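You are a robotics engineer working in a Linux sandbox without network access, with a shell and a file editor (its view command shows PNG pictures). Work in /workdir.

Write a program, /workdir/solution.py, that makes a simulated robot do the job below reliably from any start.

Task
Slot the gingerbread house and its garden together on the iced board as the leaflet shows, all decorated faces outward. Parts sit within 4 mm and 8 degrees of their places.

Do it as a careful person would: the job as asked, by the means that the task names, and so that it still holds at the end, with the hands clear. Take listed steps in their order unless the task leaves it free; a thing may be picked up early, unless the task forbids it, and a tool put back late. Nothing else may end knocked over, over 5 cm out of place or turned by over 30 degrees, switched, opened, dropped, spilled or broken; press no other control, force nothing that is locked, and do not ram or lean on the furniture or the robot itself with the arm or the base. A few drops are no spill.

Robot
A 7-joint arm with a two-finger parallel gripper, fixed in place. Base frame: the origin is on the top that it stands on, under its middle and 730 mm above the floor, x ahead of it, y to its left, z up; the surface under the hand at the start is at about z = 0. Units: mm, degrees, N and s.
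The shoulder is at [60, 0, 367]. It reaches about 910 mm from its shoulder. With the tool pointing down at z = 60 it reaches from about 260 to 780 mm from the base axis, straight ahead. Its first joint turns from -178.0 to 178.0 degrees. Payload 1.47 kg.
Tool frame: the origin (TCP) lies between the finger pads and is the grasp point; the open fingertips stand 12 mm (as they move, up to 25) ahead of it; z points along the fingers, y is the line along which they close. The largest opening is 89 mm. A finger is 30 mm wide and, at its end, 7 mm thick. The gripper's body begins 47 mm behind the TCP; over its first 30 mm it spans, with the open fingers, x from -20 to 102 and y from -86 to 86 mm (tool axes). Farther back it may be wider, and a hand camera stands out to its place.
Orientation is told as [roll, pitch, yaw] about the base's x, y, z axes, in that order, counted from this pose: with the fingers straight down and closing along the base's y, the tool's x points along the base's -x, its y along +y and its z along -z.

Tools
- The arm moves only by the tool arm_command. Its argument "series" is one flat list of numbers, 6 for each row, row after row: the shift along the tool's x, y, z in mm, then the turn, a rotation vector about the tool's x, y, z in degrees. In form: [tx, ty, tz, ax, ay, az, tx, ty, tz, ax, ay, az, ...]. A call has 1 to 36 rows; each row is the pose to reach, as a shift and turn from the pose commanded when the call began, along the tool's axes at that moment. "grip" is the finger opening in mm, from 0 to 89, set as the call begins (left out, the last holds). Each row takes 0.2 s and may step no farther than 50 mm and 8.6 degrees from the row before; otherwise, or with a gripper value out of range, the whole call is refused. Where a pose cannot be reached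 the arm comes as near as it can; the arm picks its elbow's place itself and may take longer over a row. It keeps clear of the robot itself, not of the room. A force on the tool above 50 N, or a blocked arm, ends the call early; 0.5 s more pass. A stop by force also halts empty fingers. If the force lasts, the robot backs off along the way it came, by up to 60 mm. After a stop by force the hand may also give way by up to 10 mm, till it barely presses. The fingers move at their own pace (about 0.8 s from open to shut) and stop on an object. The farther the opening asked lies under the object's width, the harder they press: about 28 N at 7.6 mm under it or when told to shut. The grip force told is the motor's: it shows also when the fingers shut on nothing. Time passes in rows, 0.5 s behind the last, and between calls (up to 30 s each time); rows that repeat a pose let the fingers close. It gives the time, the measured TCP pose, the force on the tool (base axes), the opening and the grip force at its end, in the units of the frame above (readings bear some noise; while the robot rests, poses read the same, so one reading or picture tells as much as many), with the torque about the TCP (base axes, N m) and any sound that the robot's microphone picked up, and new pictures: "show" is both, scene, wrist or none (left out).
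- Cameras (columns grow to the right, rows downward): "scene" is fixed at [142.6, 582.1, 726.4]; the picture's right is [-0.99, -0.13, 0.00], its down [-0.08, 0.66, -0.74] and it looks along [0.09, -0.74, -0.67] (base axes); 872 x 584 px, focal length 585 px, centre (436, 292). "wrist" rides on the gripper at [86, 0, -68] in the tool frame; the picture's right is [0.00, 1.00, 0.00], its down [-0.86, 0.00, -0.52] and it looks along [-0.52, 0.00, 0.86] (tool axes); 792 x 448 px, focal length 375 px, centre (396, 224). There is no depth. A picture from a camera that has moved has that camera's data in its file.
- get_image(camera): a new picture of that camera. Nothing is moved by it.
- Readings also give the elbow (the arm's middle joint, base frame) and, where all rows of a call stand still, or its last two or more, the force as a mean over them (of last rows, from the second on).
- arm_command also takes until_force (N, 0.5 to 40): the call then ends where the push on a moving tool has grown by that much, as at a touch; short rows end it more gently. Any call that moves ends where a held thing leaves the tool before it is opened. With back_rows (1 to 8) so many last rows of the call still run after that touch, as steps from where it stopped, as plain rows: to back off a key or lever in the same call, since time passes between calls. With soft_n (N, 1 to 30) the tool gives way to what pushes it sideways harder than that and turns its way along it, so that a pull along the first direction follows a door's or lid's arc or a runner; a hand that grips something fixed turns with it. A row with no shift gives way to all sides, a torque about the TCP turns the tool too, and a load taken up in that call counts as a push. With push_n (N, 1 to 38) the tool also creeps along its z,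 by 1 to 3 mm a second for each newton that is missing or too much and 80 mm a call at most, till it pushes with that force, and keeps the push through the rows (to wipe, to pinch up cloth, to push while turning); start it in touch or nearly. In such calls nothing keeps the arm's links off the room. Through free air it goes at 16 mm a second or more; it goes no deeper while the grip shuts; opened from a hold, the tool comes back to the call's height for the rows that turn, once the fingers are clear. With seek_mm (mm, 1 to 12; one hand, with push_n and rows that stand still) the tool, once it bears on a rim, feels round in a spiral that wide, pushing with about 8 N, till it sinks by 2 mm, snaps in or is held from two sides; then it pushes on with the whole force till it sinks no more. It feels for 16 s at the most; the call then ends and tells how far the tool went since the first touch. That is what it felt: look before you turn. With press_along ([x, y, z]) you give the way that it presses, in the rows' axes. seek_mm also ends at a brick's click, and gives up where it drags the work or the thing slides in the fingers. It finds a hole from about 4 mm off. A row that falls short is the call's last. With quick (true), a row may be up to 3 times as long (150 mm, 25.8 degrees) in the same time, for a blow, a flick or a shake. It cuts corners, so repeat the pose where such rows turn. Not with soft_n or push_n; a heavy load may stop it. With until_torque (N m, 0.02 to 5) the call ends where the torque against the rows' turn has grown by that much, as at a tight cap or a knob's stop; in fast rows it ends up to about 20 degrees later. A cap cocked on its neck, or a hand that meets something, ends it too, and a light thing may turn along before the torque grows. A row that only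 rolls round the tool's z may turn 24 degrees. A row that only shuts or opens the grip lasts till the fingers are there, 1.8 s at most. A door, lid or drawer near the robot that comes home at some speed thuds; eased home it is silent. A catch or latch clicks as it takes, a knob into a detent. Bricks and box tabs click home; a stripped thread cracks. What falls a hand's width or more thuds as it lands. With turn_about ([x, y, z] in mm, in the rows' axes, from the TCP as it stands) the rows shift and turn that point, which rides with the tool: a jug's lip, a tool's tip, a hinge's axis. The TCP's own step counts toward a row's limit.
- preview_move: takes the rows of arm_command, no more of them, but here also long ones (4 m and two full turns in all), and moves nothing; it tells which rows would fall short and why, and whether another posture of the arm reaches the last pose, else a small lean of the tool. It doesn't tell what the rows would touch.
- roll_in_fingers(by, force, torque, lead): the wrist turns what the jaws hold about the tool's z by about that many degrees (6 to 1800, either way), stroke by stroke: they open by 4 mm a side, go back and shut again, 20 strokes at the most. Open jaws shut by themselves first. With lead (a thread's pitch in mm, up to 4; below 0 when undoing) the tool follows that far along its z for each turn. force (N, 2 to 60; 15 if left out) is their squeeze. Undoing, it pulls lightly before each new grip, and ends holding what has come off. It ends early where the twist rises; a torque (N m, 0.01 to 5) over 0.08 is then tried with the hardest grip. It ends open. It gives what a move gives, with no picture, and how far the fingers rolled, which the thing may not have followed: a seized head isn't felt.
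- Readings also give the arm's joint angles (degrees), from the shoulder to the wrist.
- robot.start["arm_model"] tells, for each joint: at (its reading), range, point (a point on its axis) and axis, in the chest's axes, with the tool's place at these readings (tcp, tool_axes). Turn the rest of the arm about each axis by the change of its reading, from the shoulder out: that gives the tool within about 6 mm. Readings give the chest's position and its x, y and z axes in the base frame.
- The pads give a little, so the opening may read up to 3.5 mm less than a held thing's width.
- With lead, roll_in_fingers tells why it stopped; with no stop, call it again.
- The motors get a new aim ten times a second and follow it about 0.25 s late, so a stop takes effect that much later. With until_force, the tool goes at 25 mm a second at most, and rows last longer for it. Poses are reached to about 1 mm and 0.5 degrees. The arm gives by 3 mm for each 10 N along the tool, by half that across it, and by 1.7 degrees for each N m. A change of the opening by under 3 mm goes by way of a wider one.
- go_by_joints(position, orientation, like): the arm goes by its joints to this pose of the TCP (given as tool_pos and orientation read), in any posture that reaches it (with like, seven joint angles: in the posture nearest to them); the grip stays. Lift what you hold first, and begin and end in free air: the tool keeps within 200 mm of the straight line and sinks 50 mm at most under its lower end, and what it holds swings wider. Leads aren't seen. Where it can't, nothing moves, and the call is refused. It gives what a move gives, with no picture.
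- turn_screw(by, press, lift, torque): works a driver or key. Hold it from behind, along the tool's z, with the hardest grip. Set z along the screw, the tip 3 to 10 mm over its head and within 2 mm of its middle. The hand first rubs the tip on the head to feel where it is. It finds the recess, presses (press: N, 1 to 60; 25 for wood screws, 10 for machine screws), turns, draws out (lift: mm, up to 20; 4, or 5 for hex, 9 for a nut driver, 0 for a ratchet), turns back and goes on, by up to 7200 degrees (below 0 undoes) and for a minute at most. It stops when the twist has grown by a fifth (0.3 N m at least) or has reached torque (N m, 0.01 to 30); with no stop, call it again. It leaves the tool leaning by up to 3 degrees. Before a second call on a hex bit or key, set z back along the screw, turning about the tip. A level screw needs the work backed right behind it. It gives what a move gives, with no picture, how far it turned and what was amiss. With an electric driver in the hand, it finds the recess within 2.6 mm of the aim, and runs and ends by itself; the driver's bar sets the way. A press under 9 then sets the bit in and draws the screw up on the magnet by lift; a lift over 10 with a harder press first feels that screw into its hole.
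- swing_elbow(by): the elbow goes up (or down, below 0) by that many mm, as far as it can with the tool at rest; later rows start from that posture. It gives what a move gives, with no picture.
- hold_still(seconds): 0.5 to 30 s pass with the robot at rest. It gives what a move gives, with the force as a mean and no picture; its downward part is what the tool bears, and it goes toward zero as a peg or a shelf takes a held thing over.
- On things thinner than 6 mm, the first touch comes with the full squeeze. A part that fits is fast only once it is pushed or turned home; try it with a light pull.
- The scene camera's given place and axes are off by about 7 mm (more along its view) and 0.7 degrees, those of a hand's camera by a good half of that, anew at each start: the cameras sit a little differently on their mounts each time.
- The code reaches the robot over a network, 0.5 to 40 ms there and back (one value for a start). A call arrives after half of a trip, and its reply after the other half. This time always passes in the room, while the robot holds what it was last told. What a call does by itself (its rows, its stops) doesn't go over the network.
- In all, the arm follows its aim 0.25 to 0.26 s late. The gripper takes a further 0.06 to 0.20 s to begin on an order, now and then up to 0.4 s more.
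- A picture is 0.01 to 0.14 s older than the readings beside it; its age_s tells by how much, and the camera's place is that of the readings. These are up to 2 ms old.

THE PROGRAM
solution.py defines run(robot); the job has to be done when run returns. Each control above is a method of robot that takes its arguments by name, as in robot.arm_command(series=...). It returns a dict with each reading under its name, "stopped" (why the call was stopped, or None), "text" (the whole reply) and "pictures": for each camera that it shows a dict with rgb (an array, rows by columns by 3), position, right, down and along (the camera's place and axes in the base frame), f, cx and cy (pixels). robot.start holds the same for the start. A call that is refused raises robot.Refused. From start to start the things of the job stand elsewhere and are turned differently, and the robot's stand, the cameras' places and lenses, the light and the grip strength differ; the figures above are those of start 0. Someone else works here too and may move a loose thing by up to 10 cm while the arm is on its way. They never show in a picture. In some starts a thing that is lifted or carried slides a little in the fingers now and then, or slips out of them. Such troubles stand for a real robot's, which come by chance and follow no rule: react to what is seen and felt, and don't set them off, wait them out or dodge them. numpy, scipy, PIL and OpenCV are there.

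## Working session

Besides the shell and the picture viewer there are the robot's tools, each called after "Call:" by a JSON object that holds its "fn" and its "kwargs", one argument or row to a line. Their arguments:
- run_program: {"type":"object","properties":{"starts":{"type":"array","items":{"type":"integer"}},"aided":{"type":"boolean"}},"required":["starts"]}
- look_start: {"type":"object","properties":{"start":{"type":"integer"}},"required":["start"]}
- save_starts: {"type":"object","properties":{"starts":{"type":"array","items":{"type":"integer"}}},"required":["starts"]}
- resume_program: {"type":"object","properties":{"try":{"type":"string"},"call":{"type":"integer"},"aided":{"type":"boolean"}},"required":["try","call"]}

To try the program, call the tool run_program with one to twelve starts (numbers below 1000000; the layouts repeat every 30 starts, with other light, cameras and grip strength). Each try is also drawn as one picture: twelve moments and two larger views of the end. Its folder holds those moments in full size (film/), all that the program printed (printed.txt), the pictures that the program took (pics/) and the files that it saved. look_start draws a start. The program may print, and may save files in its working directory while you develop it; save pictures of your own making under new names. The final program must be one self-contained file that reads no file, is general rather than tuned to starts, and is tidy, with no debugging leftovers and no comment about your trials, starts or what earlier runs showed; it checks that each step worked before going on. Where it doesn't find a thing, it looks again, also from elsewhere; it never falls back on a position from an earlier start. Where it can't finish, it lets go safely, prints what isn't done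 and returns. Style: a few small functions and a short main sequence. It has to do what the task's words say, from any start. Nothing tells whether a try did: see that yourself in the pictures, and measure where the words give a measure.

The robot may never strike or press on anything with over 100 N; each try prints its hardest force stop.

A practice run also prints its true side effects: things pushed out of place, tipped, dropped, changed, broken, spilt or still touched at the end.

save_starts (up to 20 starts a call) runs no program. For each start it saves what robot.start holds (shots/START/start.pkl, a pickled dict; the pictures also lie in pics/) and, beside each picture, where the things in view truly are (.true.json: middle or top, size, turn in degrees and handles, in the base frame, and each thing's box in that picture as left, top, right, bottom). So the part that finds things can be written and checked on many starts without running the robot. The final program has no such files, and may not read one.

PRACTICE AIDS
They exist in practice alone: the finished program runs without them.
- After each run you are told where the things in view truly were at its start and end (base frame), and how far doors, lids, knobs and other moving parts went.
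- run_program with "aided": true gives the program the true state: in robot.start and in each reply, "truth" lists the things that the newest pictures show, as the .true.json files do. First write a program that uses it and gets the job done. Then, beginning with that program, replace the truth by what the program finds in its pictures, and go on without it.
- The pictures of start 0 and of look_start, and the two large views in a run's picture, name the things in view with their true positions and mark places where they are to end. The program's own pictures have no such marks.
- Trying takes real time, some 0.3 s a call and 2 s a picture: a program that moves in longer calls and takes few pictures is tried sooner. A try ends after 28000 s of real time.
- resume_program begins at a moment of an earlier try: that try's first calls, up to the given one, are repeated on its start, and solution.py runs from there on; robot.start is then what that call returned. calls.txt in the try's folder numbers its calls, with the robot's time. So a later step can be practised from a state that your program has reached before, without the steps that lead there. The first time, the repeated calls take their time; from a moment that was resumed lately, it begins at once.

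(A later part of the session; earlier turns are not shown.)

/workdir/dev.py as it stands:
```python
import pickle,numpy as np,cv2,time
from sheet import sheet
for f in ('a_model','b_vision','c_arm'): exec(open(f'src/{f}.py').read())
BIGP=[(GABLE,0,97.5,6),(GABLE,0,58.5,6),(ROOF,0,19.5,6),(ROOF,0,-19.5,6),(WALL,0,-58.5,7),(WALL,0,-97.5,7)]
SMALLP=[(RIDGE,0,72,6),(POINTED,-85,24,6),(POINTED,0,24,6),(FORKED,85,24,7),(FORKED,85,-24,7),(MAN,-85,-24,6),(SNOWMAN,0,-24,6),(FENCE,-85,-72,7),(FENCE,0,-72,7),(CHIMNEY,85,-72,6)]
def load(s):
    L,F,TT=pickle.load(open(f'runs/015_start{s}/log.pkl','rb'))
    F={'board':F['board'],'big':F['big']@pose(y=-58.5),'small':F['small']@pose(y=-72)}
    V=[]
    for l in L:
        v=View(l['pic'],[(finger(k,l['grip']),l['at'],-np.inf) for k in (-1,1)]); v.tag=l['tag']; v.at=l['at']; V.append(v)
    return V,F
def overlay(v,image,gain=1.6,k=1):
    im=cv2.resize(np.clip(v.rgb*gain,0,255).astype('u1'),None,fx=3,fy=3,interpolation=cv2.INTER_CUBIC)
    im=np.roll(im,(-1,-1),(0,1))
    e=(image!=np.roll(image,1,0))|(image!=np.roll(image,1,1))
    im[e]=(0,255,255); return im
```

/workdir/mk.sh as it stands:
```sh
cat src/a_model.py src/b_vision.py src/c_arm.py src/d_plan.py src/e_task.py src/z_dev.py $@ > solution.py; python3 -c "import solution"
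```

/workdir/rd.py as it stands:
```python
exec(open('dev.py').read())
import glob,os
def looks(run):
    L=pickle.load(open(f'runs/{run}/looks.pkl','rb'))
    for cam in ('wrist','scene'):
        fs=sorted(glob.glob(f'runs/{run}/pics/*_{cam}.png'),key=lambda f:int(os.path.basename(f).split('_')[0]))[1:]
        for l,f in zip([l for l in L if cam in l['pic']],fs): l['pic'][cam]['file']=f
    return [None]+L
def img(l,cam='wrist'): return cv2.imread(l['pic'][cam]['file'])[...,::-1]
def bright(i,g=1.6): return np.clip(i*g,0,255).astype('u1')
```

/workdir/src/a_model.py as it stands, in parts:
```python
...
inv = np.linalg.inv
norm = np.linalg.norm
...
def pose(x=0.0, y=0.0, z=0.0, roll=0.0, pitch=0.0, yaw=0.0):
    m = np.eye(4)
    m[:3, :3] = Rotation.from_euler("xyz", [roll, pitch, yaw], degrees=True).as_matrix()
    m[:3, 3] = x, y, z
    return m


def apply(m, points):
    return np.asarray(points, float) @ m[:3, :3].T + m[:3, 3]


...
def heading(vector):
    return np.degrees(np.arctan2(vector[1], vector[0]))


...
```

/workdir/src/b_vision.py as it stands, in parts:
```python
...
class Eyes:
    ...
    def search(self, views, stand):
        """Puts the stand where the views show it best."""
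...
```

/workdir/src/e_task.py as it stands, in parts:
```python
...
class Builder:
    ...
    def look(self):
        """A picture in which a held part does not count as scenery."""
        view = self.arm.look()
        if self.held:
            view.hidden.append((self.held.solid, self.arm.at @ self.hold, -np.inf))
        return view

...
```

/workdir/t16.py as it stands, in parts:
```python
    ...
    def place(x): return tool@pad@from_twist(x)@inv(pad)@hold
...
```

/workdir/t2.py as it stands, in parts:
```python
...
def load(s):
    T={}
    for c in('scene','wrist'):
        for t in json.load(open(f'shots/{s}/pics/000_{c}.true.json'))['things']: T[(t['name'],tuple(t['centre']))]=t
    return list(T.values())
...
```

```bash
cd /workdir && grep -n 'pinch' runs/053_start28/log.txt | head -3 | cut -c1-400; awk '/feel/{printf "%s ", $(NF-1); next} {print ""; print substr($0,1,150)}' runs/053_start28/log.txt | grep -v '^$' | head -70; ls runs/053_start28 runs/053_start28/film; cat v2.py
```

```text
7:  72.4 c57 #11   pinch 8.0/0.0 9.8/2.0 8.0/3.4
241: 896.6 c758 #25   pinch 9.4/0.1 7.9/0.6 8.4/0.1 7.9/3.0 8.1/1.1 8.2/0.1 8.1/0.1 7.9/2.1 8.0/2.3 8.2/1.3 7.9/0.2 7.9/0.2 7.9/1.7 7.9/2.5 8.0/2.2 8.0/0.7 8.1/0.1 8.3/0.2 8.1/3.3
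339:1277.0 c1084 #33   pinch 8.6/0.1 8.0/1.6 8.2/2.6 8.2/3.3
  13.4 c10 #3   REFUSED go_by_joints it found no way there; nothing moved
  51.7 c40 #9 survey [2.15 0.12 3.07 0.65 0.20 -0.14] [0.88 0.72 0.91]
  59.9 c46 #9 left wall plan 0 lean [-0.00 0.00]
  64.7 c51 #10   high large rack True 0.92
  66.5 c53 #11   sight large rack 0.90 [0.47 0.15 0.03]
  66.5 c53 #11   there -
  72.4 c57 #11   pinch 8.0/0.0 9.8/2.0 8.0/3.4
  76.9 c62 #11   grasp [0.53 1.02 1.30 0.10 0.10 -0.06] 3.40
  85.8 c69 #12   high board True 1.00
  87.8 c71 #13   sight board 0.93 [0.16 -0.47 0.16]
  87.8 c71 #13   held - 3.60
9 6 8 8 8 7 7 8 10 9 5 11 9 6 10 10 12 10 10 12 11 11 11 5 12 
 185.7 c151 #14   sight board 0.99 [-0.15 0.23 0.02]
 185.7 c151 #14   held - 3.10
11 12 12 11 12 12 12 12 12 12 12 12 12 11 12 11 11 11 10 10 11 10 9 10 9 
 279.5 c231 #15   sight board 0.83 [-0.17 -0.19 0.00]
 279.5 c231 #15   held - 3.50
9 9 9 9 9 8 9 8 9 8 8 8 9 8 7 8 6 7 7 7 7 6 7 6 6 
 371.2 c311 #16   sight board 0.98 [0.06 1.02 -0.05]
 371.2 c311 #16   held - 3.50
12 12 12 11 9 9 7 7 3 1 3 3 4 2 2 17 13 12 9 7 10 14 12 12 7 
 462.5 c391 #17   sight board 0.96 [-0.27 -0.78 0.06]
 462.5 c391 #17   held - 3.70
7 8 7 7 2 8 8 9 9 8 9 9 9 9 9 7 7 7 7 8 7 6 6 6 5 
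 560.1 c475 #18   high large rack True 0.94
 562.3 c477 #19   sight large rack 0.89 [0.27 0.24 0.05]
 562.3 c477 #19   held - 3.60
8 8 8 8 9 8 8 8 9 9 9 9 9 9 9 9 9 10 9 9 10 9 10 10 9 
 656.4 c557 #20   sight large rack 0.93 [0.02 -0.21 -0.03]
 656.4 c557 #20   held - 3.30
9 10 9 10 10 11 10 10 11 11 11 11 11 11 11 11 11 11 11 11 12 11 11 11 11 
 750.7 c637 #21   sight large rack 0.94 [-0.23 -0.07 0.02]
 750.7 c637 #21   held - 4.20
10 11 11 11 11 11 11 11 12 12 12 12 13 13 13 12 12 12 13 13 12 13 13 14 13 
 846.4 c717 #22   sight large rack 0.93 [-0.15 -0.15 -0.08]
 846.4 c717 #22   held - 3.40
15 15 15 17 16 16 23 
 879.8 c742 #23   placed - True
 884.3 c748 #23 left wall plan 0 lean [-0.00 0.00]
 889.5 c753 #24   high large rack True 0.93
 891.4 c755 #25   sight large rack 0.88 [0.20 -0.17 0.03]
 891.4 c755 #25   there -
 896.6 c758 #25   pinch 9.4/0.1 7.9/0.6 8.4/0.1 7.9/3.0 8.1/1.1 8.2/0.1 8.1/0.1 7.9/2.1 8.0/2.3 8.2/1.3 7.9/0.2 7.9/0.2 7.9/1.7 7.9/2.5 8.0/2.2 8.0/0.
 933.9 c796 #25   grasp [-0.08 -0.63 0.30 -0.00 -0.10 -0.08] 3.30
 942.9 c803 #26   high board True 1.00
 945.0 c805 #27   sight board 1.00 [-0.05 0.17 -0.00]
 945.0 c805 #27   held - 3.40
7 5 6 6 6 10 7 7 6 8 8 8 6 8 7 9 9 8 9 7 7 10 5 9 9 
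1039.0 c885 #28   sight board 1.00 [0.26 -0.32 0.00]
1039.0 c885 #28   held - 3.30
10 11 10 11 8 8 9 11 12 8 11 12 12 13 14 14 13 14 13 13 13 12 13 12 12 
1136.1 c965 #29   sight board 1.00 [-0.15 0.06 -0.02]
1136.1 c965 #29   held - 3.10
11 12 12 12 12 11 12 11 12 12 12 12 12 13 12 11 6 12 11 6 11 11 6 6 2 
1229.8 c1045 #30   sight board 0.97 [-0.03 0.76 -0.03]
1229.8 c1045 #30   held - 3.50
12 13 13 12 12 12 18 
1262.2 c1070 #31   placed - True
1264.7 c1074 #31 right wall plan 0 lean [-10.00 0.00]
1270.0 c1079 #32   high large rack True 0.91
1272.0 c1081 #33   sight large rack 0.85 [-0.27 0.35 -0.08]
1272.0 c1081 #33   there -
1277.0 c1084 #33   pinch 8.6/0.1 8.0/1.6 8.2/2.6 8.2/3.3
1284.1 c1091 #33   grasp [-0.25 -0.74 0.17 -0.03 -0.10 -0.15] 3.30
1295.4 c1099 #34   high board True 0.96
1297.5 c1101 #35   sight board 0.82 [-0.48 0.33 -0.06]
1297.5 c1101 #35   held - 2.50
21 
1310.7 c1108 #36   placed - True
1318.1 c1115 #36 window gable plan 0 lean [-0.00 0.00]
runs/053_start28:
calls.txt
film
film.png
log.txt
looks.pkl
pics
printed.txt
solution.py
states.pkl

runs/053_start28/film:
00_0s.png
01_49s.png
02_128s.png
03_203s.png
04_314s.png
05_592s.png
06_728s.png
07_998s.png
08_1229s.png
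09_1513s.png
10_2064s.png
11_2184s.png
import sys
exec(open('rd.py').read())
def restore(l):
    stands,parts=make_kit(); eyes=Eyes(stands,parts); eyes.mount=l['mount']; eyes.wood=l['wood']
    for s,p in zip(stands,l['places']): s.place=p
    for p,(k,seat) in zip(parts,l['parts']): p.stand=stands[k] if k is not None else None; p.seat=seat
    v=View(dict(l['pic']['wrist'],rgb=img(l)),[(finger(s,l['grip']),l['at'],-np.inf) for s in (-1,1)])
    return stands,parts,eyes,v
def over(l,k=2):
    stands,parts,eyes,v=restore(l); im=cv2.resize(bright(img(l),1.3),None,fx=k,fy=k)
    for p in parts:
        if p.stand and p.stand.place is not None:
            for q in v.project(p.solid.points,p.stand.place@p.seat,eyes.mount): 
                if abs(q).max()<3000: cv2.circle(im,tuple(np.int32((q+.5)*k)),1,(0,255,255),-1)
    for s in stands:
        if s.place is not None:
            for q in v.project(s.slabs[-1].points,s.place,eyes.mount):
                if abs(q).max()<3000: cv2.circle(im,tuple(np.int32((q+.5)*k)),1,(255,0,255),-1)
    return im
if __name__=='__main__':
    L=looks(sys.argv[1]); idx=[int(a) for a in sys.argv[2].split(',')]
    sheet([over(L[i]) for i in idx],'v/a.png',cols=2,scale=float(sys.argv[3]) if len(sys.argv)>3 else .5)
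```

```bash
cd /workdir && sed -n 70,90p runs/053_start28/calls.txt | cut -c1-330; python3 v2.py 053_start28 12,13,18,19
```

```text
70 87.1 s arm_command
71 87.8 s arm_command
72 88.6 s arm_command
73 91.1 s arm_command
74 93.9 s arm_command
75 94.6 s arm_command
76 95.3 s arm_command
77 96.6 s arm_command
78 97.3 s arm_command
79 98.1 s arm_command
80 100.4 s arm_command
81 101.1 s arm_command
82 101.8 s arm_command
83 104.1 s arm_command
84 104.8 s arm_command
85 105.5 s arm_command
86 107.5 s arm_command
87 108.2 s arm_command
88 108.9 s arm_command
89 111.0 s arm_command
90 111.7 s arm_command
```

View /workdir/v/a.png

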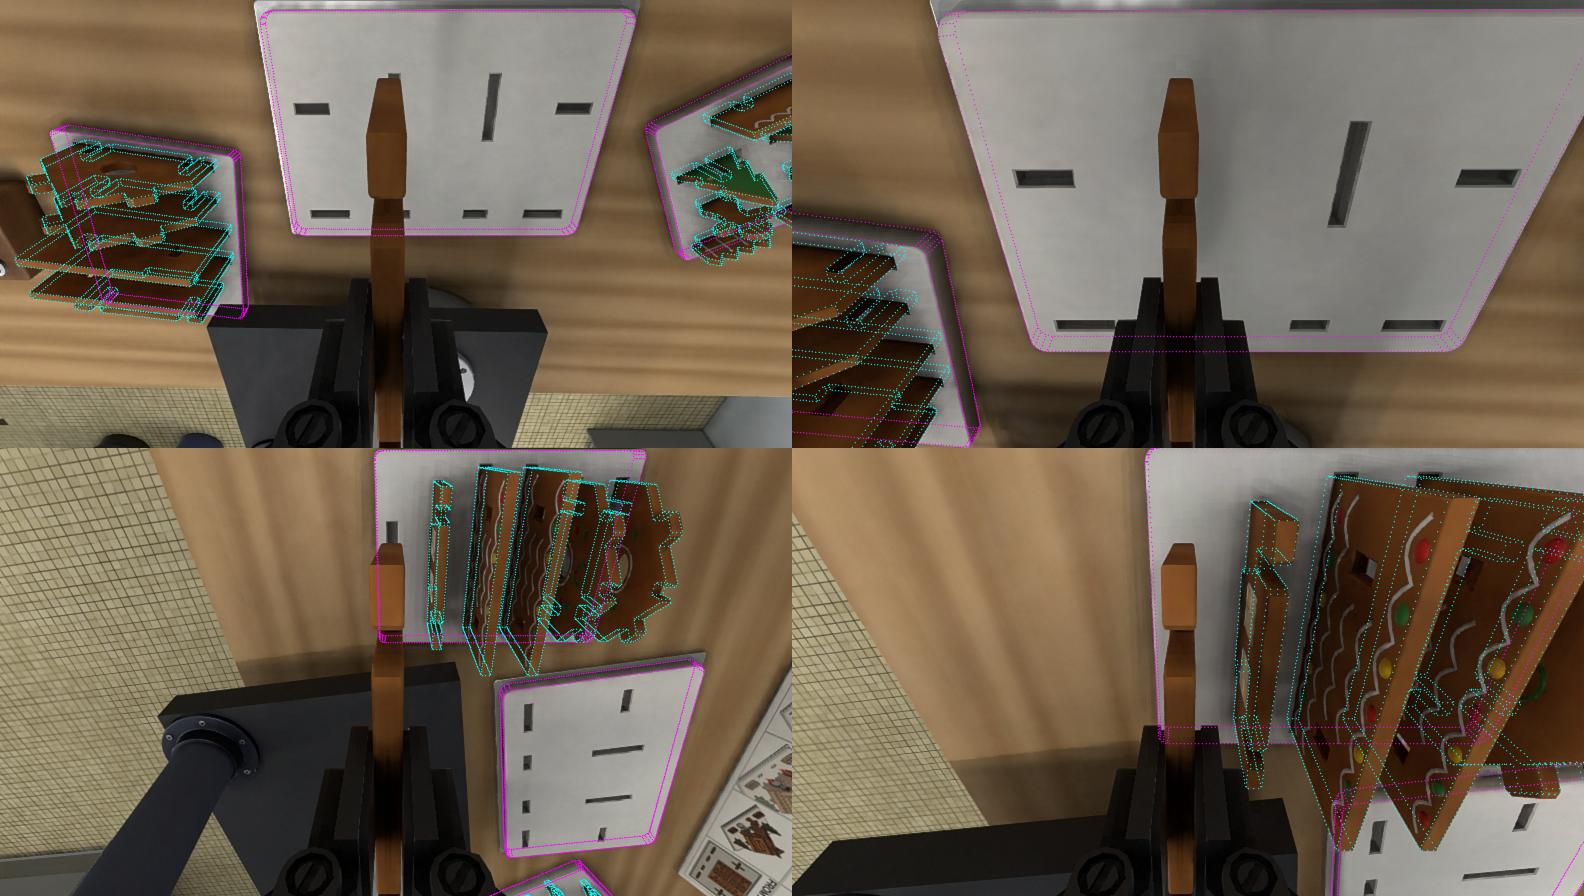

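```bash
cd /workdir && cat rd.py | head -30; cat t52.py; python3 - <<'E'
import pickle
L=pickle.load(open('runs/053_start28/looks.pkl','rb'))
for i in (10,12,13,18,24,26,32,34): print(i,L[i]['q'],L[i]['at'][:3,3].round(1))
E
ls -d runs/*start28 runs/*start58 runs/*start88 runs/*start118 runs/*start148 runs/*start178 runs/*start208 runs/*start238 runs/*start268 2>/dev/null
```

```text
exec(open('dev.py').read())
import glob,os
def looks(run):
    L=pickle.load(open(f'runs/{run}/looks.pkl','rb'))
    for cam in ('wrist','scene'):
        fs=sorted(glob.glob(f'runs/{run}/pics/*_{cam}.png'),key=lambda f:int(os.path.basename(f).split('_')[0]))[1:]
        for l,f in zip([l for l in L if cam in l['pic']],fs): l['pic'][cam]['file']=f
    return [None]+L
def img(l,cam='wrist'): return cv2.imread(l['pic'][cam]['file'])[...,::-1]
def bright(i,g=1.6): return np.clip(i*g,0,255).astype('u1')
import re,sys,glob
for f in sorted(glob.glob(sys.argv[1])):
    out=[]; name=None; fe=[]; extra=''
    for ln in open(f):
        m=re.search(r'#\d+ (.*) plan 0 lean \[(\S+)',ln)
        if m: name=m[1]; lean=float(m[2]); fe=[]; extra=''
        m=re.search(r'feel \[(\S+) (\S+)\] (\d+) (\d+)',ln)
        if m: fe.append([float(x) for x in m.groups()])
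        m=re.search(r'droop .* (\S+)$',ln)
        if m: extra+='d%.0f'%float(m[1])
        if 'hook False' in ln: extra+='H'
        if ('placed' in ln or 'pushed' in ln) and fe:
            out.append('%s%s:%d%s'%(name.split()[-1][:2],'('+extra+')' if extra else '',len(fe),'[%.1f %.1f l%d]'%(*fe[-1][:2],lean) if len(fe)>5 else '')); fe=[]; extra=''
    print(f.split('/')[1][9:],' '.join(out))
10 [80.6, -16.9, 4.2, 160.4, 2.2, 36.3, 0.8] [ 89.6 306.3 186.2]
12 [6.1, -14.1, 0.1, 167.6, 0.4, 26.3, 4.8] [336.5  30.1 145. ]
13 [6.0, -13.8, 0.5, 167.2, 0.4, 26.6, 4.8] [337.7  31.6 145.3]
18 [79.4, -9.2, 4.5, 161.8, 1.5, 27.4, 0.6] [ 94.2 305.9 150. ]
24 [80.1, -16.7, 3.8, 160.0, 1.8, 36.8, 0.6] [ 93.9 306.6 187.4]
26 [6.2, -14.1, 0.3, 167.5, 0.1, 26.7, 5.1] [336.6  31.3 145.8]
32 [73.4, -8.2, 4.1, 150.7, -0.4, 47.6, -4.5] [130.8 304.2 184.1]
34 [-30.5, -18.5, 26.3, 173.2, 34.8, 16.2, 141.1] [335.3 -60.  146.4]
runs/036_start88
runs/045_start238
runs/053_start28
```

```bash
cd /workdir && cat > t77.py <<'E'
import sys
exec(open('v2.py').read().split("if __name__")[0])
L=looks(sys.argv[1]); idx=[int(a) for a in sys.argv[2].split(',')]
ims=[]
for i in idx:
    im=np.ascontiguousarray(bright(img(L[i]),1.5)[30:330,345:435]); im=cv2.resize(im,None,fx=2,fy=2.5)
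    cv2.putText(im,str(i),(5,20),0,0.7,(255,255,0),2); ims.append(im)
cv2.imwrite('v/a.png',np.hstack(ims)[...,::-1])
E
python3 t77.py 053_start28 13,14,15,16,17,19,20,21,22,27,28,29,30
```

```text
(no output)
```

View /workdir/v/a.png

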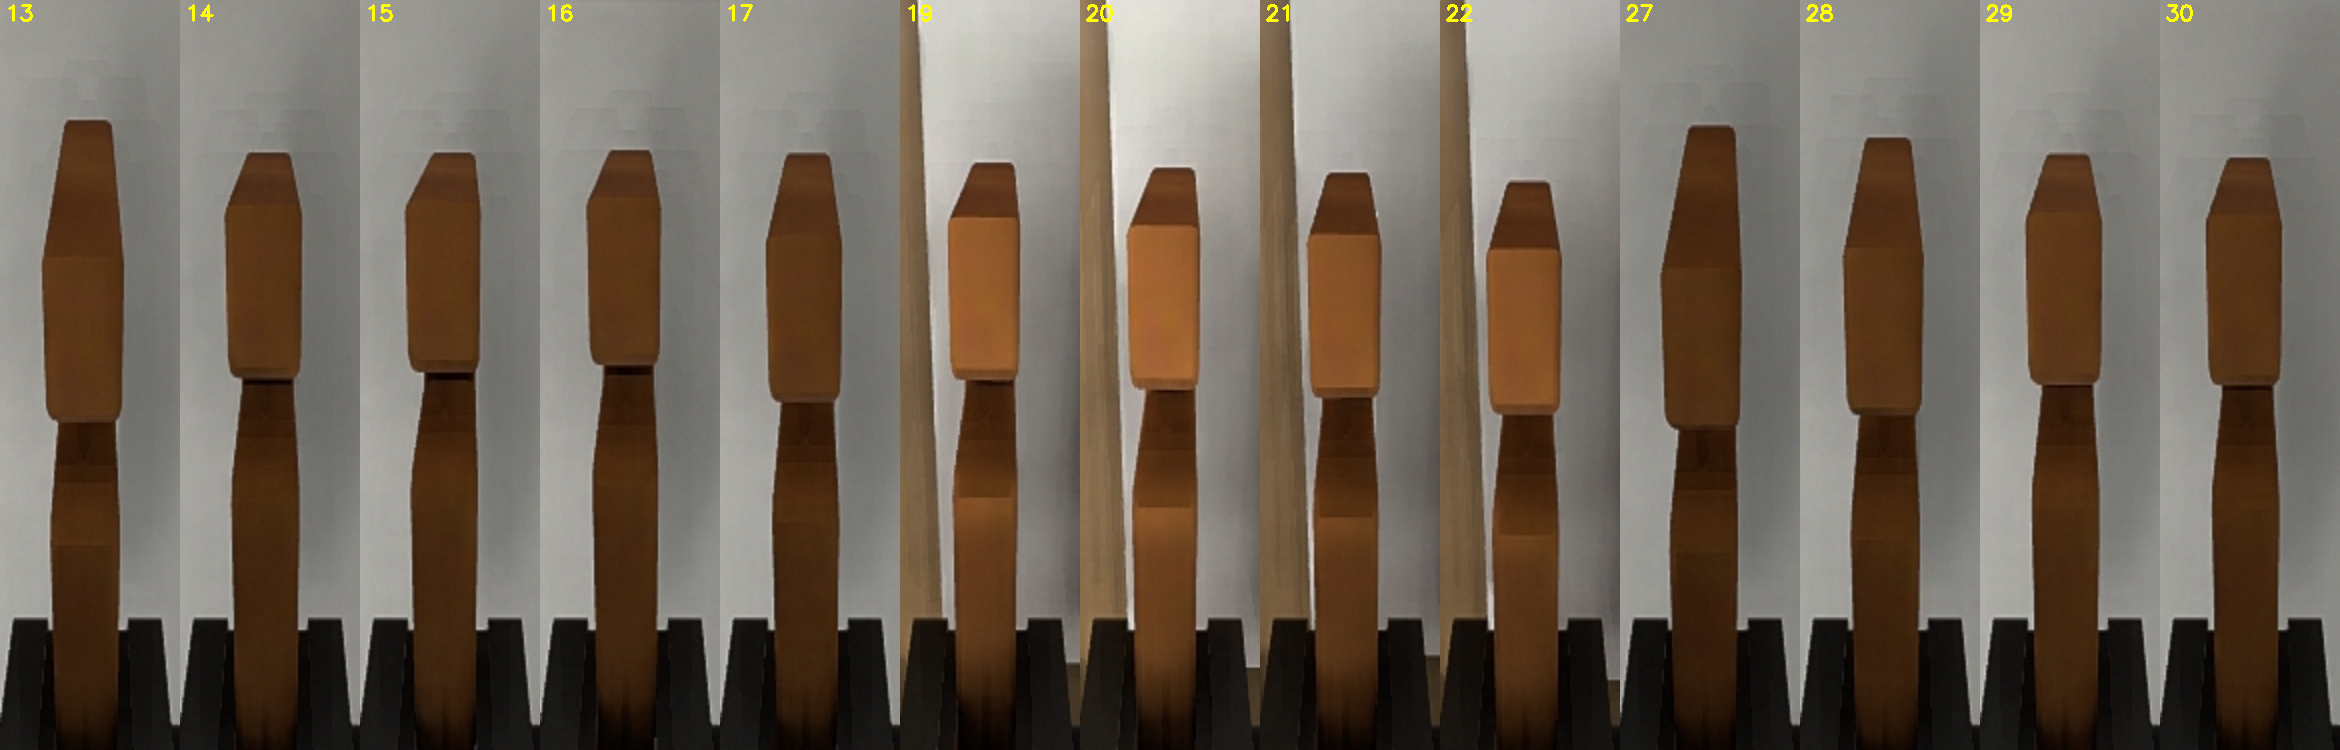

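```bash
cd /workdir && cat > src/x_feel.py <<'E'

STOP_AT=1
_log0=log; _N=[0]
def log(*a):
    _log0(*a); b=_B[0]
    if a[0]=='  feel':
        f,t=b.arm.reply['contact_force'],b.arm.reply['ft_torque']
        b.arm.look(); _N[0]+=1
        T={t['name']:t for t in _TRUTH[0]}; bd=T['iced board']; P=pose(*bd['centre'][:2],yaw=heading(b.board.place[:,0]))
        w=min(_TRUTH[0],key=lambda t:norm(t['centre']-apply(b.arm.at@b.hold,[0,0,35])))
        _log0('     now',b.held,b.arm.at@b.hold,'onboard',apply(inv(P),w['centre']),'berr',apply(inv(P),b.board.place[:3,3])[:2],'F',f,t,b.arm.reply['contact_force'],b.arm.reply['ft_torque'])
        if _N[0]>=16: raise SystemExit
E
sh mk.sh src/x_feel.py
```

```text
(no output)
```

Call:
{"fn": "run_program", "kwargs": {
  "starts": [28,58,118],
  "aided": true
}}

```text
start 28: the program ran to its end; ended at 172 s after 152 calls; force stops 0; side effects: none; picture: runs/054_start28/film.png
truly, at the start (base frame, mm): iced board middle [309.0, -15.0, 10.0], turned -89.0 degrees; ridge biscuit middle [372.0, -336.0, 36.0], turned -59.0 degrees; door gable middle [246.0, 284.0, 63.0], turned -98.0 degrees; window gable middle [285.0, 279.0, 63.0], turned -98.0 degrees; chimney biscuit middle [294.0, -483.0, 36.0], turned -59.0 degrees; gingerbread man middle [246.0, -313.0, 44.0], turned -59.0 degrees; snowman biscuit middle [290.0, -386.0, 45.0], turned -59.0 degrees; wall biscuit middle [92.0, 306.0, 43.0], turned -98.0 degrees; roof biscuit middle [169.0, 295.0, 56.0], turned -98.0 degrees; forked tree biscuit middle [335.0, -458.0, 47.0], turned -59.0 degrees; pointed tree biscuit middle [287.0, -288.0, 51.0], turned -59.0 degrees; fence biscuit middle [205.0, -338.0, 30.0], turned -59.0 degrees; wall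 biscuit middle [131.0, 300.0, 43.0], turned -98.0 degrees; roof biscuit middle [208.0, 290.0, 56.0], turned -98.0 degrees; forked tree biscuit middle [376.0, -433.0, 47.0], turned -59.0 degrees; pointed tree biscuit middle [331.0, -361.0, 51.0], turned -59.0 degrees
truly, at the end (base frame, mm): iced board middle [309.0, -15.0, 10.0], turned -89.0 degrees; ridge biscuit middle [372.0, -336.0, 36.0], turned -59.0 degrees; door gable middle [246.0, 284.0, 63.0], turned -98.0 degrees; window gable middle [285.0, 279.0, 63.0], turned -98.0 degrees; gingerbread man middle [246.0, -313.0, 44.0], turned -59.0 degrees; snowman biscuit middle [290.0, -386.0, 45.0], turned -59.0 degrees; wall biscuit middle [339.0, 30.0, 44.0], turned -178.0 degrees; roof biscuit middle [169.0, 295.0, 56.0], turned -98.0 degrees; pointed tree biscuit middle [287.0, -288.0, 51.0], turned -59.0 degrees; fence biscuit middle [205.0, -338.0, 30.0], turned -59.0 degrees; wall biscuit middle [131.0, 300.0, 43.0], turned -98.0 degrees; roof biscuit middle [208.0, 290.0, 56.0], turned -98.0 degrees; forked tree biscuit middle [376.0, -433.0, 47.0], turned -59.0 degrees; pointed tree biscuit middle [331.0, -361.0, 51.0], turned -59.0 degrees; fence biscuit middle [249.0, -411.0, 30.0], turned -59.0 degrees; gingerbread house leaflet middle [603.0, -77.0, 133.0], turned -95.0 degrees
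cpu 7 clock 172.4 last:  172.4 c151 #26   placed true[-2.2 1.2 0.5] yaw 1 tilt 0 True

start 58: the program ran to its end; ended at 114 s after 95 calls; force stops 0; side effects: none; picture: runs/054_start58/film.png
truly, at the start (base frame, mm): iced board middle [309.0, -15.0, 10.0], turned -89.0 degrees; ridge biscuit middle [372.0, -336.0, 36.0], turned -59.0 degrees; door gable middle [246.0, 284.0, 63.0], turned -98.0 degrees; window gable middle [285.0, 279.0, 63.0], turned -98.0 degrees; chimney biscuit middle [294.0, -483.0, 36.0], turned -59.0 degrees; gingerbread man middle [246.0, -313.0, 44.0], turned -59.0 degrees; snowman biscuit middle [290.0, -386.0, 45.0], turned -59.0 degrees; wall biscuit middle [92.0, 306.0, 43.0], turned -98.0 degrees; roof biscuit middle [169.0, 295.0, 56.0], turned -98.0 degrees; forked tree biscuit middle [335.0, -458.0, 47.0], turned -59.0 degrees; pointed tree biscuit middle [287.0, -288.0, 51.0], turned -59.0 degrees; fence biscuit middle [205.0, -338.0, 30.0], turned -59.0 degrees; wall biscuit middle [131.0, 300.0, 43.0], turned -98.0 degrees; roof biscuit middle [208.0, 290.0, 56.0], turned -98.0 degrees; forked tree biscuit middle [376.0, -433.0, 47.0], turned -59.0 degrees; pointed tree biscuit middle [331.0, -361.0, 51.0], turned -59.0 degrees
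truly, at the end (base frame, mm): iced board middle [309.0, -15.0, 10.0], turned -89.0 degrees; ridge biscuit middle [372.0, -336.0, 36.0], turned -59.0 degrees; door gable middle [246.0, 284.0, 63.0], turned -98.0 degrees; window gable middle [285.0, 279.0, 63.0], turned -98.0 degrees; chimney biscuit middle [294.0, -483.0, 36.0], turned -59.0 degrees; gingerbread man middle [246.0, -313.0, 44.0], turned -59.0 degrees; snowman biscuit middle [290.0, -386.0, 45.0], turned -59.0 degrees; wall biscuit middle [338.0, 30.0, 44.0], turned -179.0 degrees; roof biscuit middle [169.0, 295.0, 56.0], turned -98.0 degrees; forked tree biscuit middle [335.0, -458.0, 47.0], turned -59.0 degrees; pointed tree biscuit middle [287.0, -288.0, 51.0], turned -59.0 degrees; fence biscuit middle [205.0, -338.0, 30.0], turned -59.0 degrees; wall biscuit middle [131.0, 300.0, 43.0], turned -98.0 degrees; roof biscuit middle [208.0, 290.0, 56.0], turned -98.0 degrees; forked tree biscuit middle [376.0, -433.0, 47.0], turned -59.0 degrees; pointed tree biscuit middle [331.0, -361.0, 51.0], turned -59.0 degrees
cpu 7 clock 114.1 last:  114.1 c94 #15   placed true[-0.4 0.6 0.5] yaw -0 tilt 0 True

start 118: the program ran to its end; ended at 108 s after 81 calls; force stops 0; side effects: none; picture: runs/054_start118/film.png
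truly, at the start (base frame, mm): iced board middle [309.0, -15.0, 10.0], turned -89.0 degrees; ridge biscuit middle [372.0, -336.0, 36.0], turned -59.0 degrees; door gable middle [246.0, 284.0, 63.0], turned -98.0 degrees; window gable middle [285.0, 279.0, 63.0], turned -98.0 degrees; chimney biscuit middle [294.0, -483.0, 36.0], turned -59.0 degrees; gingerbread man middle [246.0, -313.0, 44.0], turned -59.0 degrees; snowman biscuit middle [290.0, -386.0, 45.0], turned -59.0 degrees; wall biscuit middle [92.0, 306.0, 43.0], turned -98.0 degrees; roof biscuit middle [169.0, 295.0, 56.0], turned -98.0 degrees; forked tree biscuit middle [335.0, -458.0, 47.0], turned -59.0 degrees; pointed tree biscuit middle [287.0, -288.0, 51.0], turned -59.0 degrees; fence biscuit middle [205.0, -338.0, 30.0], turned -59.0 degrees; wall biscuit middle [131.0, 300.0, 43.0], turned -98.0 degrees; roof biscuit middle [208.0, 290.0, 56.0], turned -98.0 degrees; forked tree biscuit middle [376.0, -433.0, 47.0], turned -59.0 degrees; pointed tree biscuit middle [331.0, -361.0, 51.0], turned -59.0 degrees
truly, at the end (base frame, mm): iced board middle [309.0, -15.0, 10.0], turned -89.0 degrees; ridge biscuit middle [372.0, -336.0, 36.0], turned -59.0 degrees; door gable middle [246.0, 284.0, 63.0], turned -98.0 degrees; window gable middle [285.0, 279.0, 63.0], turned -98.0 degrees; chimney biscuit middle [294.0, -483.0, 36.0], turned -59.0 degrees; gingerbread man middle [246.0, -313.0, 44.0], turned -59.0 degrees; snowman biscuit middle [290.0, -386.0, 45.0], turned -59.0 degrees; wall biscuit middle [338.0, 31.0, 44.0], turned -178.0 degrees; roof biscuit middle [169.0, 295.0, 56.0], turned -98.0 degrees; forked tree biscuit middle [335.0, -458.0, 47.0], turned -59.0 degrees; pointed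 tree biscuit middle [287.0, -288.0, 51.0], turned -59.0 degrees; fence biscuit middle [205.0, -338.0, 30.0], turned -59.0 degrees; wall biscuit middle [131.0, 300.0, 43.0], turned -98.0 degrees; roof biscuit middle [208.0, 290.0, 56.0], turned -98.0 degrees; forked tree biscuit middle [376.0, -433.0, 47.0], turned -59.0 degrees; pointed tree biscuit middle [331.0, -361.0, 51.0], turned -59.0 degrees
cpu 7 clock 108.0 last:  108.0 c80 #15   placed true[-0.2 0.1 0.5] yaw 1 tilt 0 True
```

```bash
cd /workdir && for s in 28 58 118; do cut -c14-220 runs/054_start$s/log.txt; echo; done
```

```text
   REFUSED go_by_joints it found no way there; nothing moved
 survey [1.94 0.19 2.89 0.67 0.22 -0.15] [0.90 0.73 0.91]
 left wall plan 0 lean [-0.00 0.00]
0   high large rack True 0.95
1   sight large rack 0.91 [0.49 0.10 0.09]
1   there true[0.2 0.2 0.5] yaw -0 tilt 0
1   pinch 8.2/0.5 7.9/0.5 8.0/0.1 7.9/0.0 8.0/0.7 7.9/0.0 8.1/0.6 8.1/0.0 7.8/2.3 8.0/0.5 7.8/2.1 8.0/0.9 8.2/2.3 8.1/0.3 8.1/0.1 7.9/0.1 8.1/3.6
1   grasp [0.17 1.11 1.30 -0.20 0.20 0.01] 3.60
2   high board True 1.00
3   sight board 0.73 [-0.11 -0.83 0.17]
3   held true[-0.0 -0.5 0.3] yaw -0 tilt 0 3.50
13   feel [-0.81 -0.41] 9 23
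14      now true[0.7 0.6 0.3] yaw -0 tilt 1 onboard [-45.33 29.07 52.00] berr [-0.49 -1.10] F [0.60 -0.80 -0.70] [0.01 -0.04 0.00] [0.20 -0.70 0.30] [-0.02 0.00 0.00]
14   feel [0.39 0.34] 7 23
15      now true[0.4 -0.2 0.4] yaw -0 tilt 0 onboard [-45.35 28.07 53.00] berr [-0.49 -1.10] F [-0.10 -0.30 0.30] [0.00 0.01 -0.03] [0.80 -0.40 -0.50] [0.00 -0.02 -0.01]
15   feel [0.89 -0.45] 7 23
16      now true[-0.0 -0.4 -0.0] yaw -0 tilt 1 onboard [-46.35 28.10 53.00] berr [-0.49 -1.10] F [1.20 0.20 -0.40] [0.00 -0.06 -0.02] [0.20 -0.10 0.40] [0.04 -0.01 0.02]
16   feel [-1.10 0.10] 10 23
17      now true[0.1 0.1 0.1] yaw -0 tilt 1 onboard [-45.31 30.07 51.00] berr [-0.49 -1.10] F [-1.00 0.10 0.30] [-0.01 -0.04 0.00] [-0.10 0.00 1.10] [-0.03 0.00 0.01]
17   feel [-0.70 0.67] 9 23
18      now true[0.4 0.3 0.7] yaw -0 tilt 0 onboard [-44.33 29.05 52.00] berr [-0.49 -1.10] F [0.80 -0.10 -0.10] [0.05 -0.02 0.00] [0.10 -0.40 0.00] [0.00 -0.02 -0.02]
18   feel [1.42 0.74] 6 23
19      now true[0.5 0.3 0.7] yaw -0 tilt 1 onboard [-44.40 26.05 54.00] berr [-0.49 -1.10] F [0.70 -0.50 1.10] [0.02 0.02 -0.02] [0.80 -0.20 0.50] [0.02 -0.02 -0.01]
19   feel [0.18 -0.54] 7 23
20      now true[0.8 -0.3 0.3] yaw -0 tilt 1 onboard [-46.35 28.10 53.00] berr [-0.49 -1.10] F [-0.50 0.40 0.00] [-0.02 -0.01 0.01] [1.70 -0.90 -0.50] [-0.01 -0.03 0.00]
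20   feel [0.10 0.96] 8 23
21      now true[0.6 0.2 0.8] yaw -0 tilt 1 onboard [-44.35 28.05 53.00] berr [-0.49 -1.10] F [-1.00 -0.40 -0.30] [0.01 0.02 0.00] [0.40 0.40 -0.70] [0.02 -0.01 0.00]
21   feel [2.09 -0.68] 7 23
22      now true[0.7 -0.3 1.1] yaw -0 tilt 2 onboard [-46.40 26.10 54.00] berr [-0.49 -1.10] F [0.00 0.20 0.50] [0.02 0.01 0.00] [-0.20 -0.60 -0.60] [-0.01 -0.01 -0.01]
22   feel [-2.63 -0.49] 7 23
23      now true[0.5 -0.3 0.4] yaw 0 tilt 1 onboard [-46.28 31.10 53.00] berr [-0.49 -1.10] F [-0.40 -0.60 -0.20] [-0.04 0.00 -0.02] [0.20 -0.80 -0.10] [-0.04 0.03 -0.01]
23   feel [-0.02 -0.92] 7 23
24      now true[0.3 0.8 0.3] yaw -0 tilt 2 onboard [-46.33 29.10 53.00] berr [-0.49 -1.10] F [0.00 -0.80 0.10] [-0.07 0.01 0.01] [0.60 -0.70 0.10] [-0.06 -0.02 -0.05]
24   feel [-1.99 0.59] 22 23
25      now true[-0.3 0.5 1.6] yaw 0 tilt 0 onboard [-44.28 31.05 44.00] berr [-0.49 -1.10] F [0.50 -0.10 1.40] [0.02 0.06 0.00] [0.30 0.80 0.20] [-0.03 -0.01 -0.01]
26   placed true[-2.2 1.2 0.5] yaw 1 tilt 0 True

   REFUSED go_by_joints it found no way there; nothing moved
 survey [0.70 -1.57 1.04 -0.32 -0.09 -0.21] [0.92 0.76 0.85]
 left wall plan 0 lean [-0.00 0.00]
0   high large rack True 0.97
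1   sight large rack 0.91 [-0.44 -0.22 0.03]
1   there true[0.2 0.5 0.5] yaw -0 tilt 0
1   pinch 9.3/0.0 8.4/0.0 8.0/2.8 7.9/1.1 7.8/0.1 7.9/2.4 7.7/0.3 8.2/0.1 7.8/0.1 8.6/0.1 8.1/3.2
1   grasp [0.03 -0.01 0.50 0.00 -0.10 0.13] 3.20
2   high board True 1.00
3   sight board 1.00 [0.20 -0.47 0.11]
3   held true[0.5 0.4 -0.5] yaw -0 tilt 0 3.80
3   feel [-0.40 0.05] 21 23
4      now true[-0.0 0.5 0.6] yaw -0 tilt 0 onboard [-44.26 30.11 44.00] berr [0.19 -0.31] F [0.70 -0.50 0.40] [-0.01 -0.04 0.02] [-0.10 0.30 0.50] [-0.01 0.01 -0.01]
5   placed true[-0.4 0.6 0.5] yaw -0 tilt 0 True

  REFUSED go_by_joints it found no way there; nothing moved
 survey [0.94 0.77 -1.22 0.02 -0.25 -0.07] [0.91 0.76 0.88]
 left wall plan 0 lean [-0.00 0.00]
0   high large rack True 0.95
1   sight large rack 0.88 [0.18 -0.14 -0.00]
1   there true[0.1 0.0 0.5] yaw -0 tilt 0
1   pinch 7.8/0.0 8.3/0.1 8.2/1.1 8.0/3.5
1   grasp [0.83 0.21 -0.80 -0.10 -0.10 0.06] 3.50
2   high board True 1.00
3   sight board 0.98 [0.08 -0.46 0.15]
3   held true[-0.0 -0.7 -0.2] yaw -0 tilt 0 4.00
3   feel [-0.47 0.08] 21 23
4      now true[0.3 -0.1 0.8] yaw 0 tilt 0 onboard [-45.26 30.14 44.00] berr [-0.32 -0.06] F [0.30 -0.20 0.20] [0.03 -0.06 0.00] [-0.30 -1.00 0.40] [0.00 -0.01 0.00]
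5   placed true[-0.2 0.1 0.5] yaw 1 tilt 0 True
```

```bash
cd /workdir && cat > t78.py <<'E'
import re,sys,glob,numpy as np,pickle
S=[]
for f in sorted(sum([glob.glob('runs/%s_*/log.txt'%r) for r in ('036','037','038','039','040','041','042','043','044','045','046','047','048','049','053')],[])):
    name=None; fe=[]
    for ln in open(f):
        m=re.search(r'#\d+ (.*) plan 0 lean \[(\S+)',ln)
        if m: name=m[1]; lean=float(m[2]); fe=[]
        m=re.search(r'feel \[(\S+) (\S+)\] (\d+) (\d+)',ln)
        if m: fe.append([float(x) for x in m.groups()])
        if 'placed' in ln and fe: S.append((f.split('/')[1],name,lean,np.array(fe))); fe=[]
pickle.dump(S,open('feels.pkl','wb'))
kinds=['wall','gable','ridge','roof','chimney','forked','pointed','fence','bread man','snowman']
for k in kinds:
    T=[s for s in S if k in s[1]]; n=np.array([len(s[3]) for s in T])
    print(k,len(T),'mean %.1f'%n.mean(),[(n>t).sum() for t in (1,3,6,12,25,50)], 'sd',np.std([s[3][-1,:2] for s in T],0).round(2))
for s in S:
    if len(s[3])>14: print(s[0],s[1],s[2],len(s[3]),s[3][-1,:2],' '.join('%d'%r for r in s[3][:45,2]))
E
python3 t78.py
```

```text
wall 153 mean 7.7 [np.int64(81), np.int64(37), np.int64(14), np.int64(9), np.int64(6), np.int64(3)] sd [0.84 0.54]
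gable 149 mean 1.1 [np.int64(11), np.int64(0), np.int64(0), np.int64(0), np.int64(0), np.int64(0)] sd [0.36 0.39]
ridge 74 mean 1.1 [np.int64(9), np.int64(0), np.int64(0), np.int64(0), np.int64(0), np.int64(0)] sd [0.41 0.37]
roof 202 mean 3.6 [np.int64(105), np.int64(46), np.int64(8), np.int64(4), np.int64(3), np.int64(3)] sd [0.7  0.54]
chimney 60 mean 1.1 [np.int64(2), np.int64(0), np.int64(0), np.int64(0), np.int64(0), np.int64(0)] sd [0.28 0.34]
forked 111 mean 3.7 [np.int64(71), np.int64(43), np.int64(17), np.int64(3), np.int64(1), np.int64(0)] sd [0.82 0.58]
pointed 110 mean 2.7 [np.int64(2), np.int64(1), np.int64(1), np.int64(1), np.int64(1), np.int64(1)] sd [0.35 0.33]
fence 110 mean 7.6 [np.int64(88), np.int64(59), np.int64(36), np.int64(19), np.int64(9), np.int64(1)] sd [0.93 0.69]
bread man 52 mean 3.6 [np.int64(28), np.int64(16), np.int64(7), np.int64(2), np.int64(1), np.int64(0)] sd [0.64 0.48]
snowman 54 mean 4.0 [np.int64(35), np.int64(17), np.int64(8), np.int64(4), np.int64(1), np.int64(0)] sd [0.79 0.65]
036_start79 right forked tree -0.0 26 [0. 0.] 7 9 8 9 7 10 9 8 10 7 11 9 7 9 8 6 10 7 10 10 10 10 8 7 9 22
036_start82 left roof -10.0 88 [ 0.89 -1.34] 6 6 15 14 14 14 14 14 14 14 15 15 15 15 15 15 15 15 14 14 14 15 14 14 14 14 13 14 13 13 13 13 14 13 13 13 14 13 13 13 13 13 13 12 13
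036_start82 left fence -10.0 22 [-2.23  0.33] 7 8 8 7 11 7 8 8 8 11 8 9 10 11 14 10 16 14 17 15 11 21
036_start82 snowman 50.0 23 [-2.54  1.25] 8 8 11 10 10 9 9 8 8 7 9 9 10 7 9 7 8 9 7 8 7 8 22
036_start88 left fence 15.0 29 [0.7  0.64] 8 8 8 9 7 7 8 8 9 7 8 7 7 10 9 8 9 7 10 9 8 9 8 8 8 11 12 10 22
038_start115 snowman -30.0 26 [0. 0.] 10 9 8 10 9 10 9 8 9 9 9 11 8 7 9 8 9 9 9 9 9 7 10 9 9 22
038_start70 left wall 20.0 21 [ 2.07 -2.06] 2 1 14 15 15 15 15 15 15 13 15 16 17 17 15 17 17 17 17 15 18
038_start70 right roof 33.0 17 [3.51 0.91] 4 3 2 5 2 4 3 4 6 5 7 7 4 8 5 5 27
038_start70 left pointed tree -0.0 184 [0. 0.] 95 95 95 95 95 94 96 95 94 96 96 95 96 96 96 96 95 95 95 96 96 95 96 95 96 96 96 96 96 96 96 96 96 96 96 96 96 96 96 95 96 96 95 96 95
038_start76 right fence -20.0 54 [1.61 1.99] 9 6 7 13 15 14 12 12 8 7 9 6 12 9 7 13 9 9 10 8 10 9 10 12 10 13 11 12 15 14 14 12 15 14 13 15 14 14 15 17 14 15 13 17 13
038_start78 right wall -0.0 391 [ 2.41 -1.02] 10 10 10 9 9 9 9 9 9 8 8 8 7 9 7 8 8 7 7 7 6 7 5 6 5 5 4 4 4 4 4 4 4 5 3 4 3 3 4 3 3 3 2 2 1
038_start89 right fence -0.0 30 [-3.72 -1.07] 10 8 10 10 9 9 10 9 12 11 14 12 11 13 12 12 14 12 14 14 16 16 15 17 15 17 17 17 17 18
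040_start213 right wall -0.0 40 [-1.36 -0.04] 9 6 6 7 8 8 8 7 9 6 9 7 9 9 8 9 7 7 10 10 6 11 7 5 2 3 1 2 5 3 5 4 5 5 5 9 10 6 8 21
040_start215 right fence 20.0 41 [-1.46 -1.7 ] 7 6 7 6 9 6 7 6 7 7 6 8 7 6 9 7 9 7 7 7 11 8 7 8 8 11 9 9 10 10 9 12 10 12 10 9 9 12 10 11 22
040_start230 right fence 20.0 25 [-0.17  1.25] 9 7 7 8 7 7 7 6 7 10 6 6 10 8 10 8 9 7 7 10 8 10 9 8 21
045_start220 left roof -0.0 77 [ 0.51 -0.14] 5 14 13 14 14 14 14 14 14 14 14 14 14 14 13 14 14 14 14 14 14 14 14 14 14 14 13 13 13 13 13 13 14 14 14 14 15 14 14 14 14 14 14 15 14
045_start220 gingerbread man 50.0 29 [0.71 0.33] 9 10 10 9 9 9 9 10 8 8 7 10 9 12 11 12 7 7 7 7 7 9 8 9 10 12 13 9 22
045_start222 left wall -0.0 18 [-1.15  1.84] 9 8 8 8 7 10 7 8 9 10 7 10 9 8 6 8 8 22
045_start233 left fence 25.0 26 [0.46 0.58] 9 6 9 7 7 10 7 8 9 12 9 10 9 10 12 11 8 11 11 9 11 14 11 11 12 20
045_start237 left fence 15.0 17 [ 1.1  -0.49] 9 9 10 8 7 10 8 9 9 9 8 11 8 9 9 10 21
048_start14 right forked tree -0.0 18 [ 0.23 -0.76] 8 6 8 10 8 5 5 8 8 10 10 8 8 9 10 11 11 21
048_start14 snowman 5.0 17 [ 1.42 -0.69] 0 0 0 0 0 0 0 0 6 11 10 10 7 2 10 10 22
048_start234 right fence 20.0 22 [-0.22 -0.92] 5 7 10 6 8 8 7 7 8 9 7 7 8 11 8 9 7 8 7 7 7 22
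048_start240 left fence 35.0 28 [-0.13 -0.19] 8 9 10 8 7 10 9 10 12 10 10 11 10 9 10 11 12 11 11 11 9 11 10 12 11 14 15 21
048_start261 left fence 40.0 26 [-0.54  0.13] 9 8 8 13 9 7 8 7 8 8 7 8 8 9 10 9 8 8 10 11 11 11 10 9 11 21
048_start261 gingerbread man 45.0 22 [ 0.89 -0.31] 9 9 9 7 9 9 8 10 9 9 9 10 9 10 8 10 10 9 11 10 10 22
048_start264 left wall -5.0 37 [-4.59 -0.45] 3 3 3 3 4 4 5 6 7 7 8 9 9 9 10 10 11 11 11 11 11 13 13 13 13 14 14 14 14 15 15 15 15 15 17 17 18
049_start271 right wall -0.0 32 [2.08 0.34] 9 8 8 9 10 8 7 9 10 9 8 8 9 8 9 9 7 7 8 9 10 10 8 10 9 12 10 11 14 11 9 22
049_start272 snowman 40.0 15 [-0.33 -1.96] 10 8 13 9 8 9 9 10 7 10 7 9 9 9 22
049_start277 left fence 25.0 26 [0.55 0.23] 9 9 11 10 8 8 9 10 11 10 9 9 12 9 11 10 11 11 11 10 10 11 12 11 11 22
049_start277 right fence 20.0 21 [-0.64 -0.4 ] 9 6 8 8 11 10 10 9 11 10 10 16 14 10 13 11 14 12 11 13 22
049_start278 left fence 35.0 23 [-2.57  0.13] 7 8 5 10 6 7 8 5 5 9 8 6 7 7 11 6 10 7 7 9 8 7 22
049_start279 right fence -0.0 41 [-0.97  0.57] 7 9 6 8 6 8 8 7 6 9 7 10 10 10 8 8 9 11 9 10 9 11 12 10 13 12 13 10 15 12 12 12 12 15 12 11 13 12 14 14 22
049_start281 right fence -20.0 21 [ 1.04 -0.24] 7 7 10 8 6 8 9 8 9 8 7 9 9 8 10 8 7 11 10 11 18
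053_start12 left wall -0.0 22 [-1.26  1.12] 8 9 6 7 6 8 8 8 9 8 7 8 10 7 7 11 8 7 7 9 9 21
053_start28 left wall -0.0 207 [ 2.51 -0.77] 9 6 8 8 8 7 7 8 10 9 5 11 9 6 10 10 12 10 10 12 11 11 11 5 12 11 12 12 11 12 12 12 12 12 12 12 12 12 11 12 11 11 11 10 10
053_start28 left wall -0.0 82 [-1.01  0.6 ] 7 5 6 6 6 10 7 7 6 8 8 8 6 8 7 9 9 8 9 7 7 10 5 9 9 10 11 10 11 8 8 9 11 12 8 11 12 12 13 14 14 13 14 13 13
053_start28 right roof -10.0 79 [ 0.61 -0.54] 6 7 13 14 14 14 14 14 15 15 15 15 15 15 16 16 16 16 16 16 16 16 16 16 16 16 16 16 16 16 16 16 16 16 16 17 17 16 17 17 17 17 17 17 17
```

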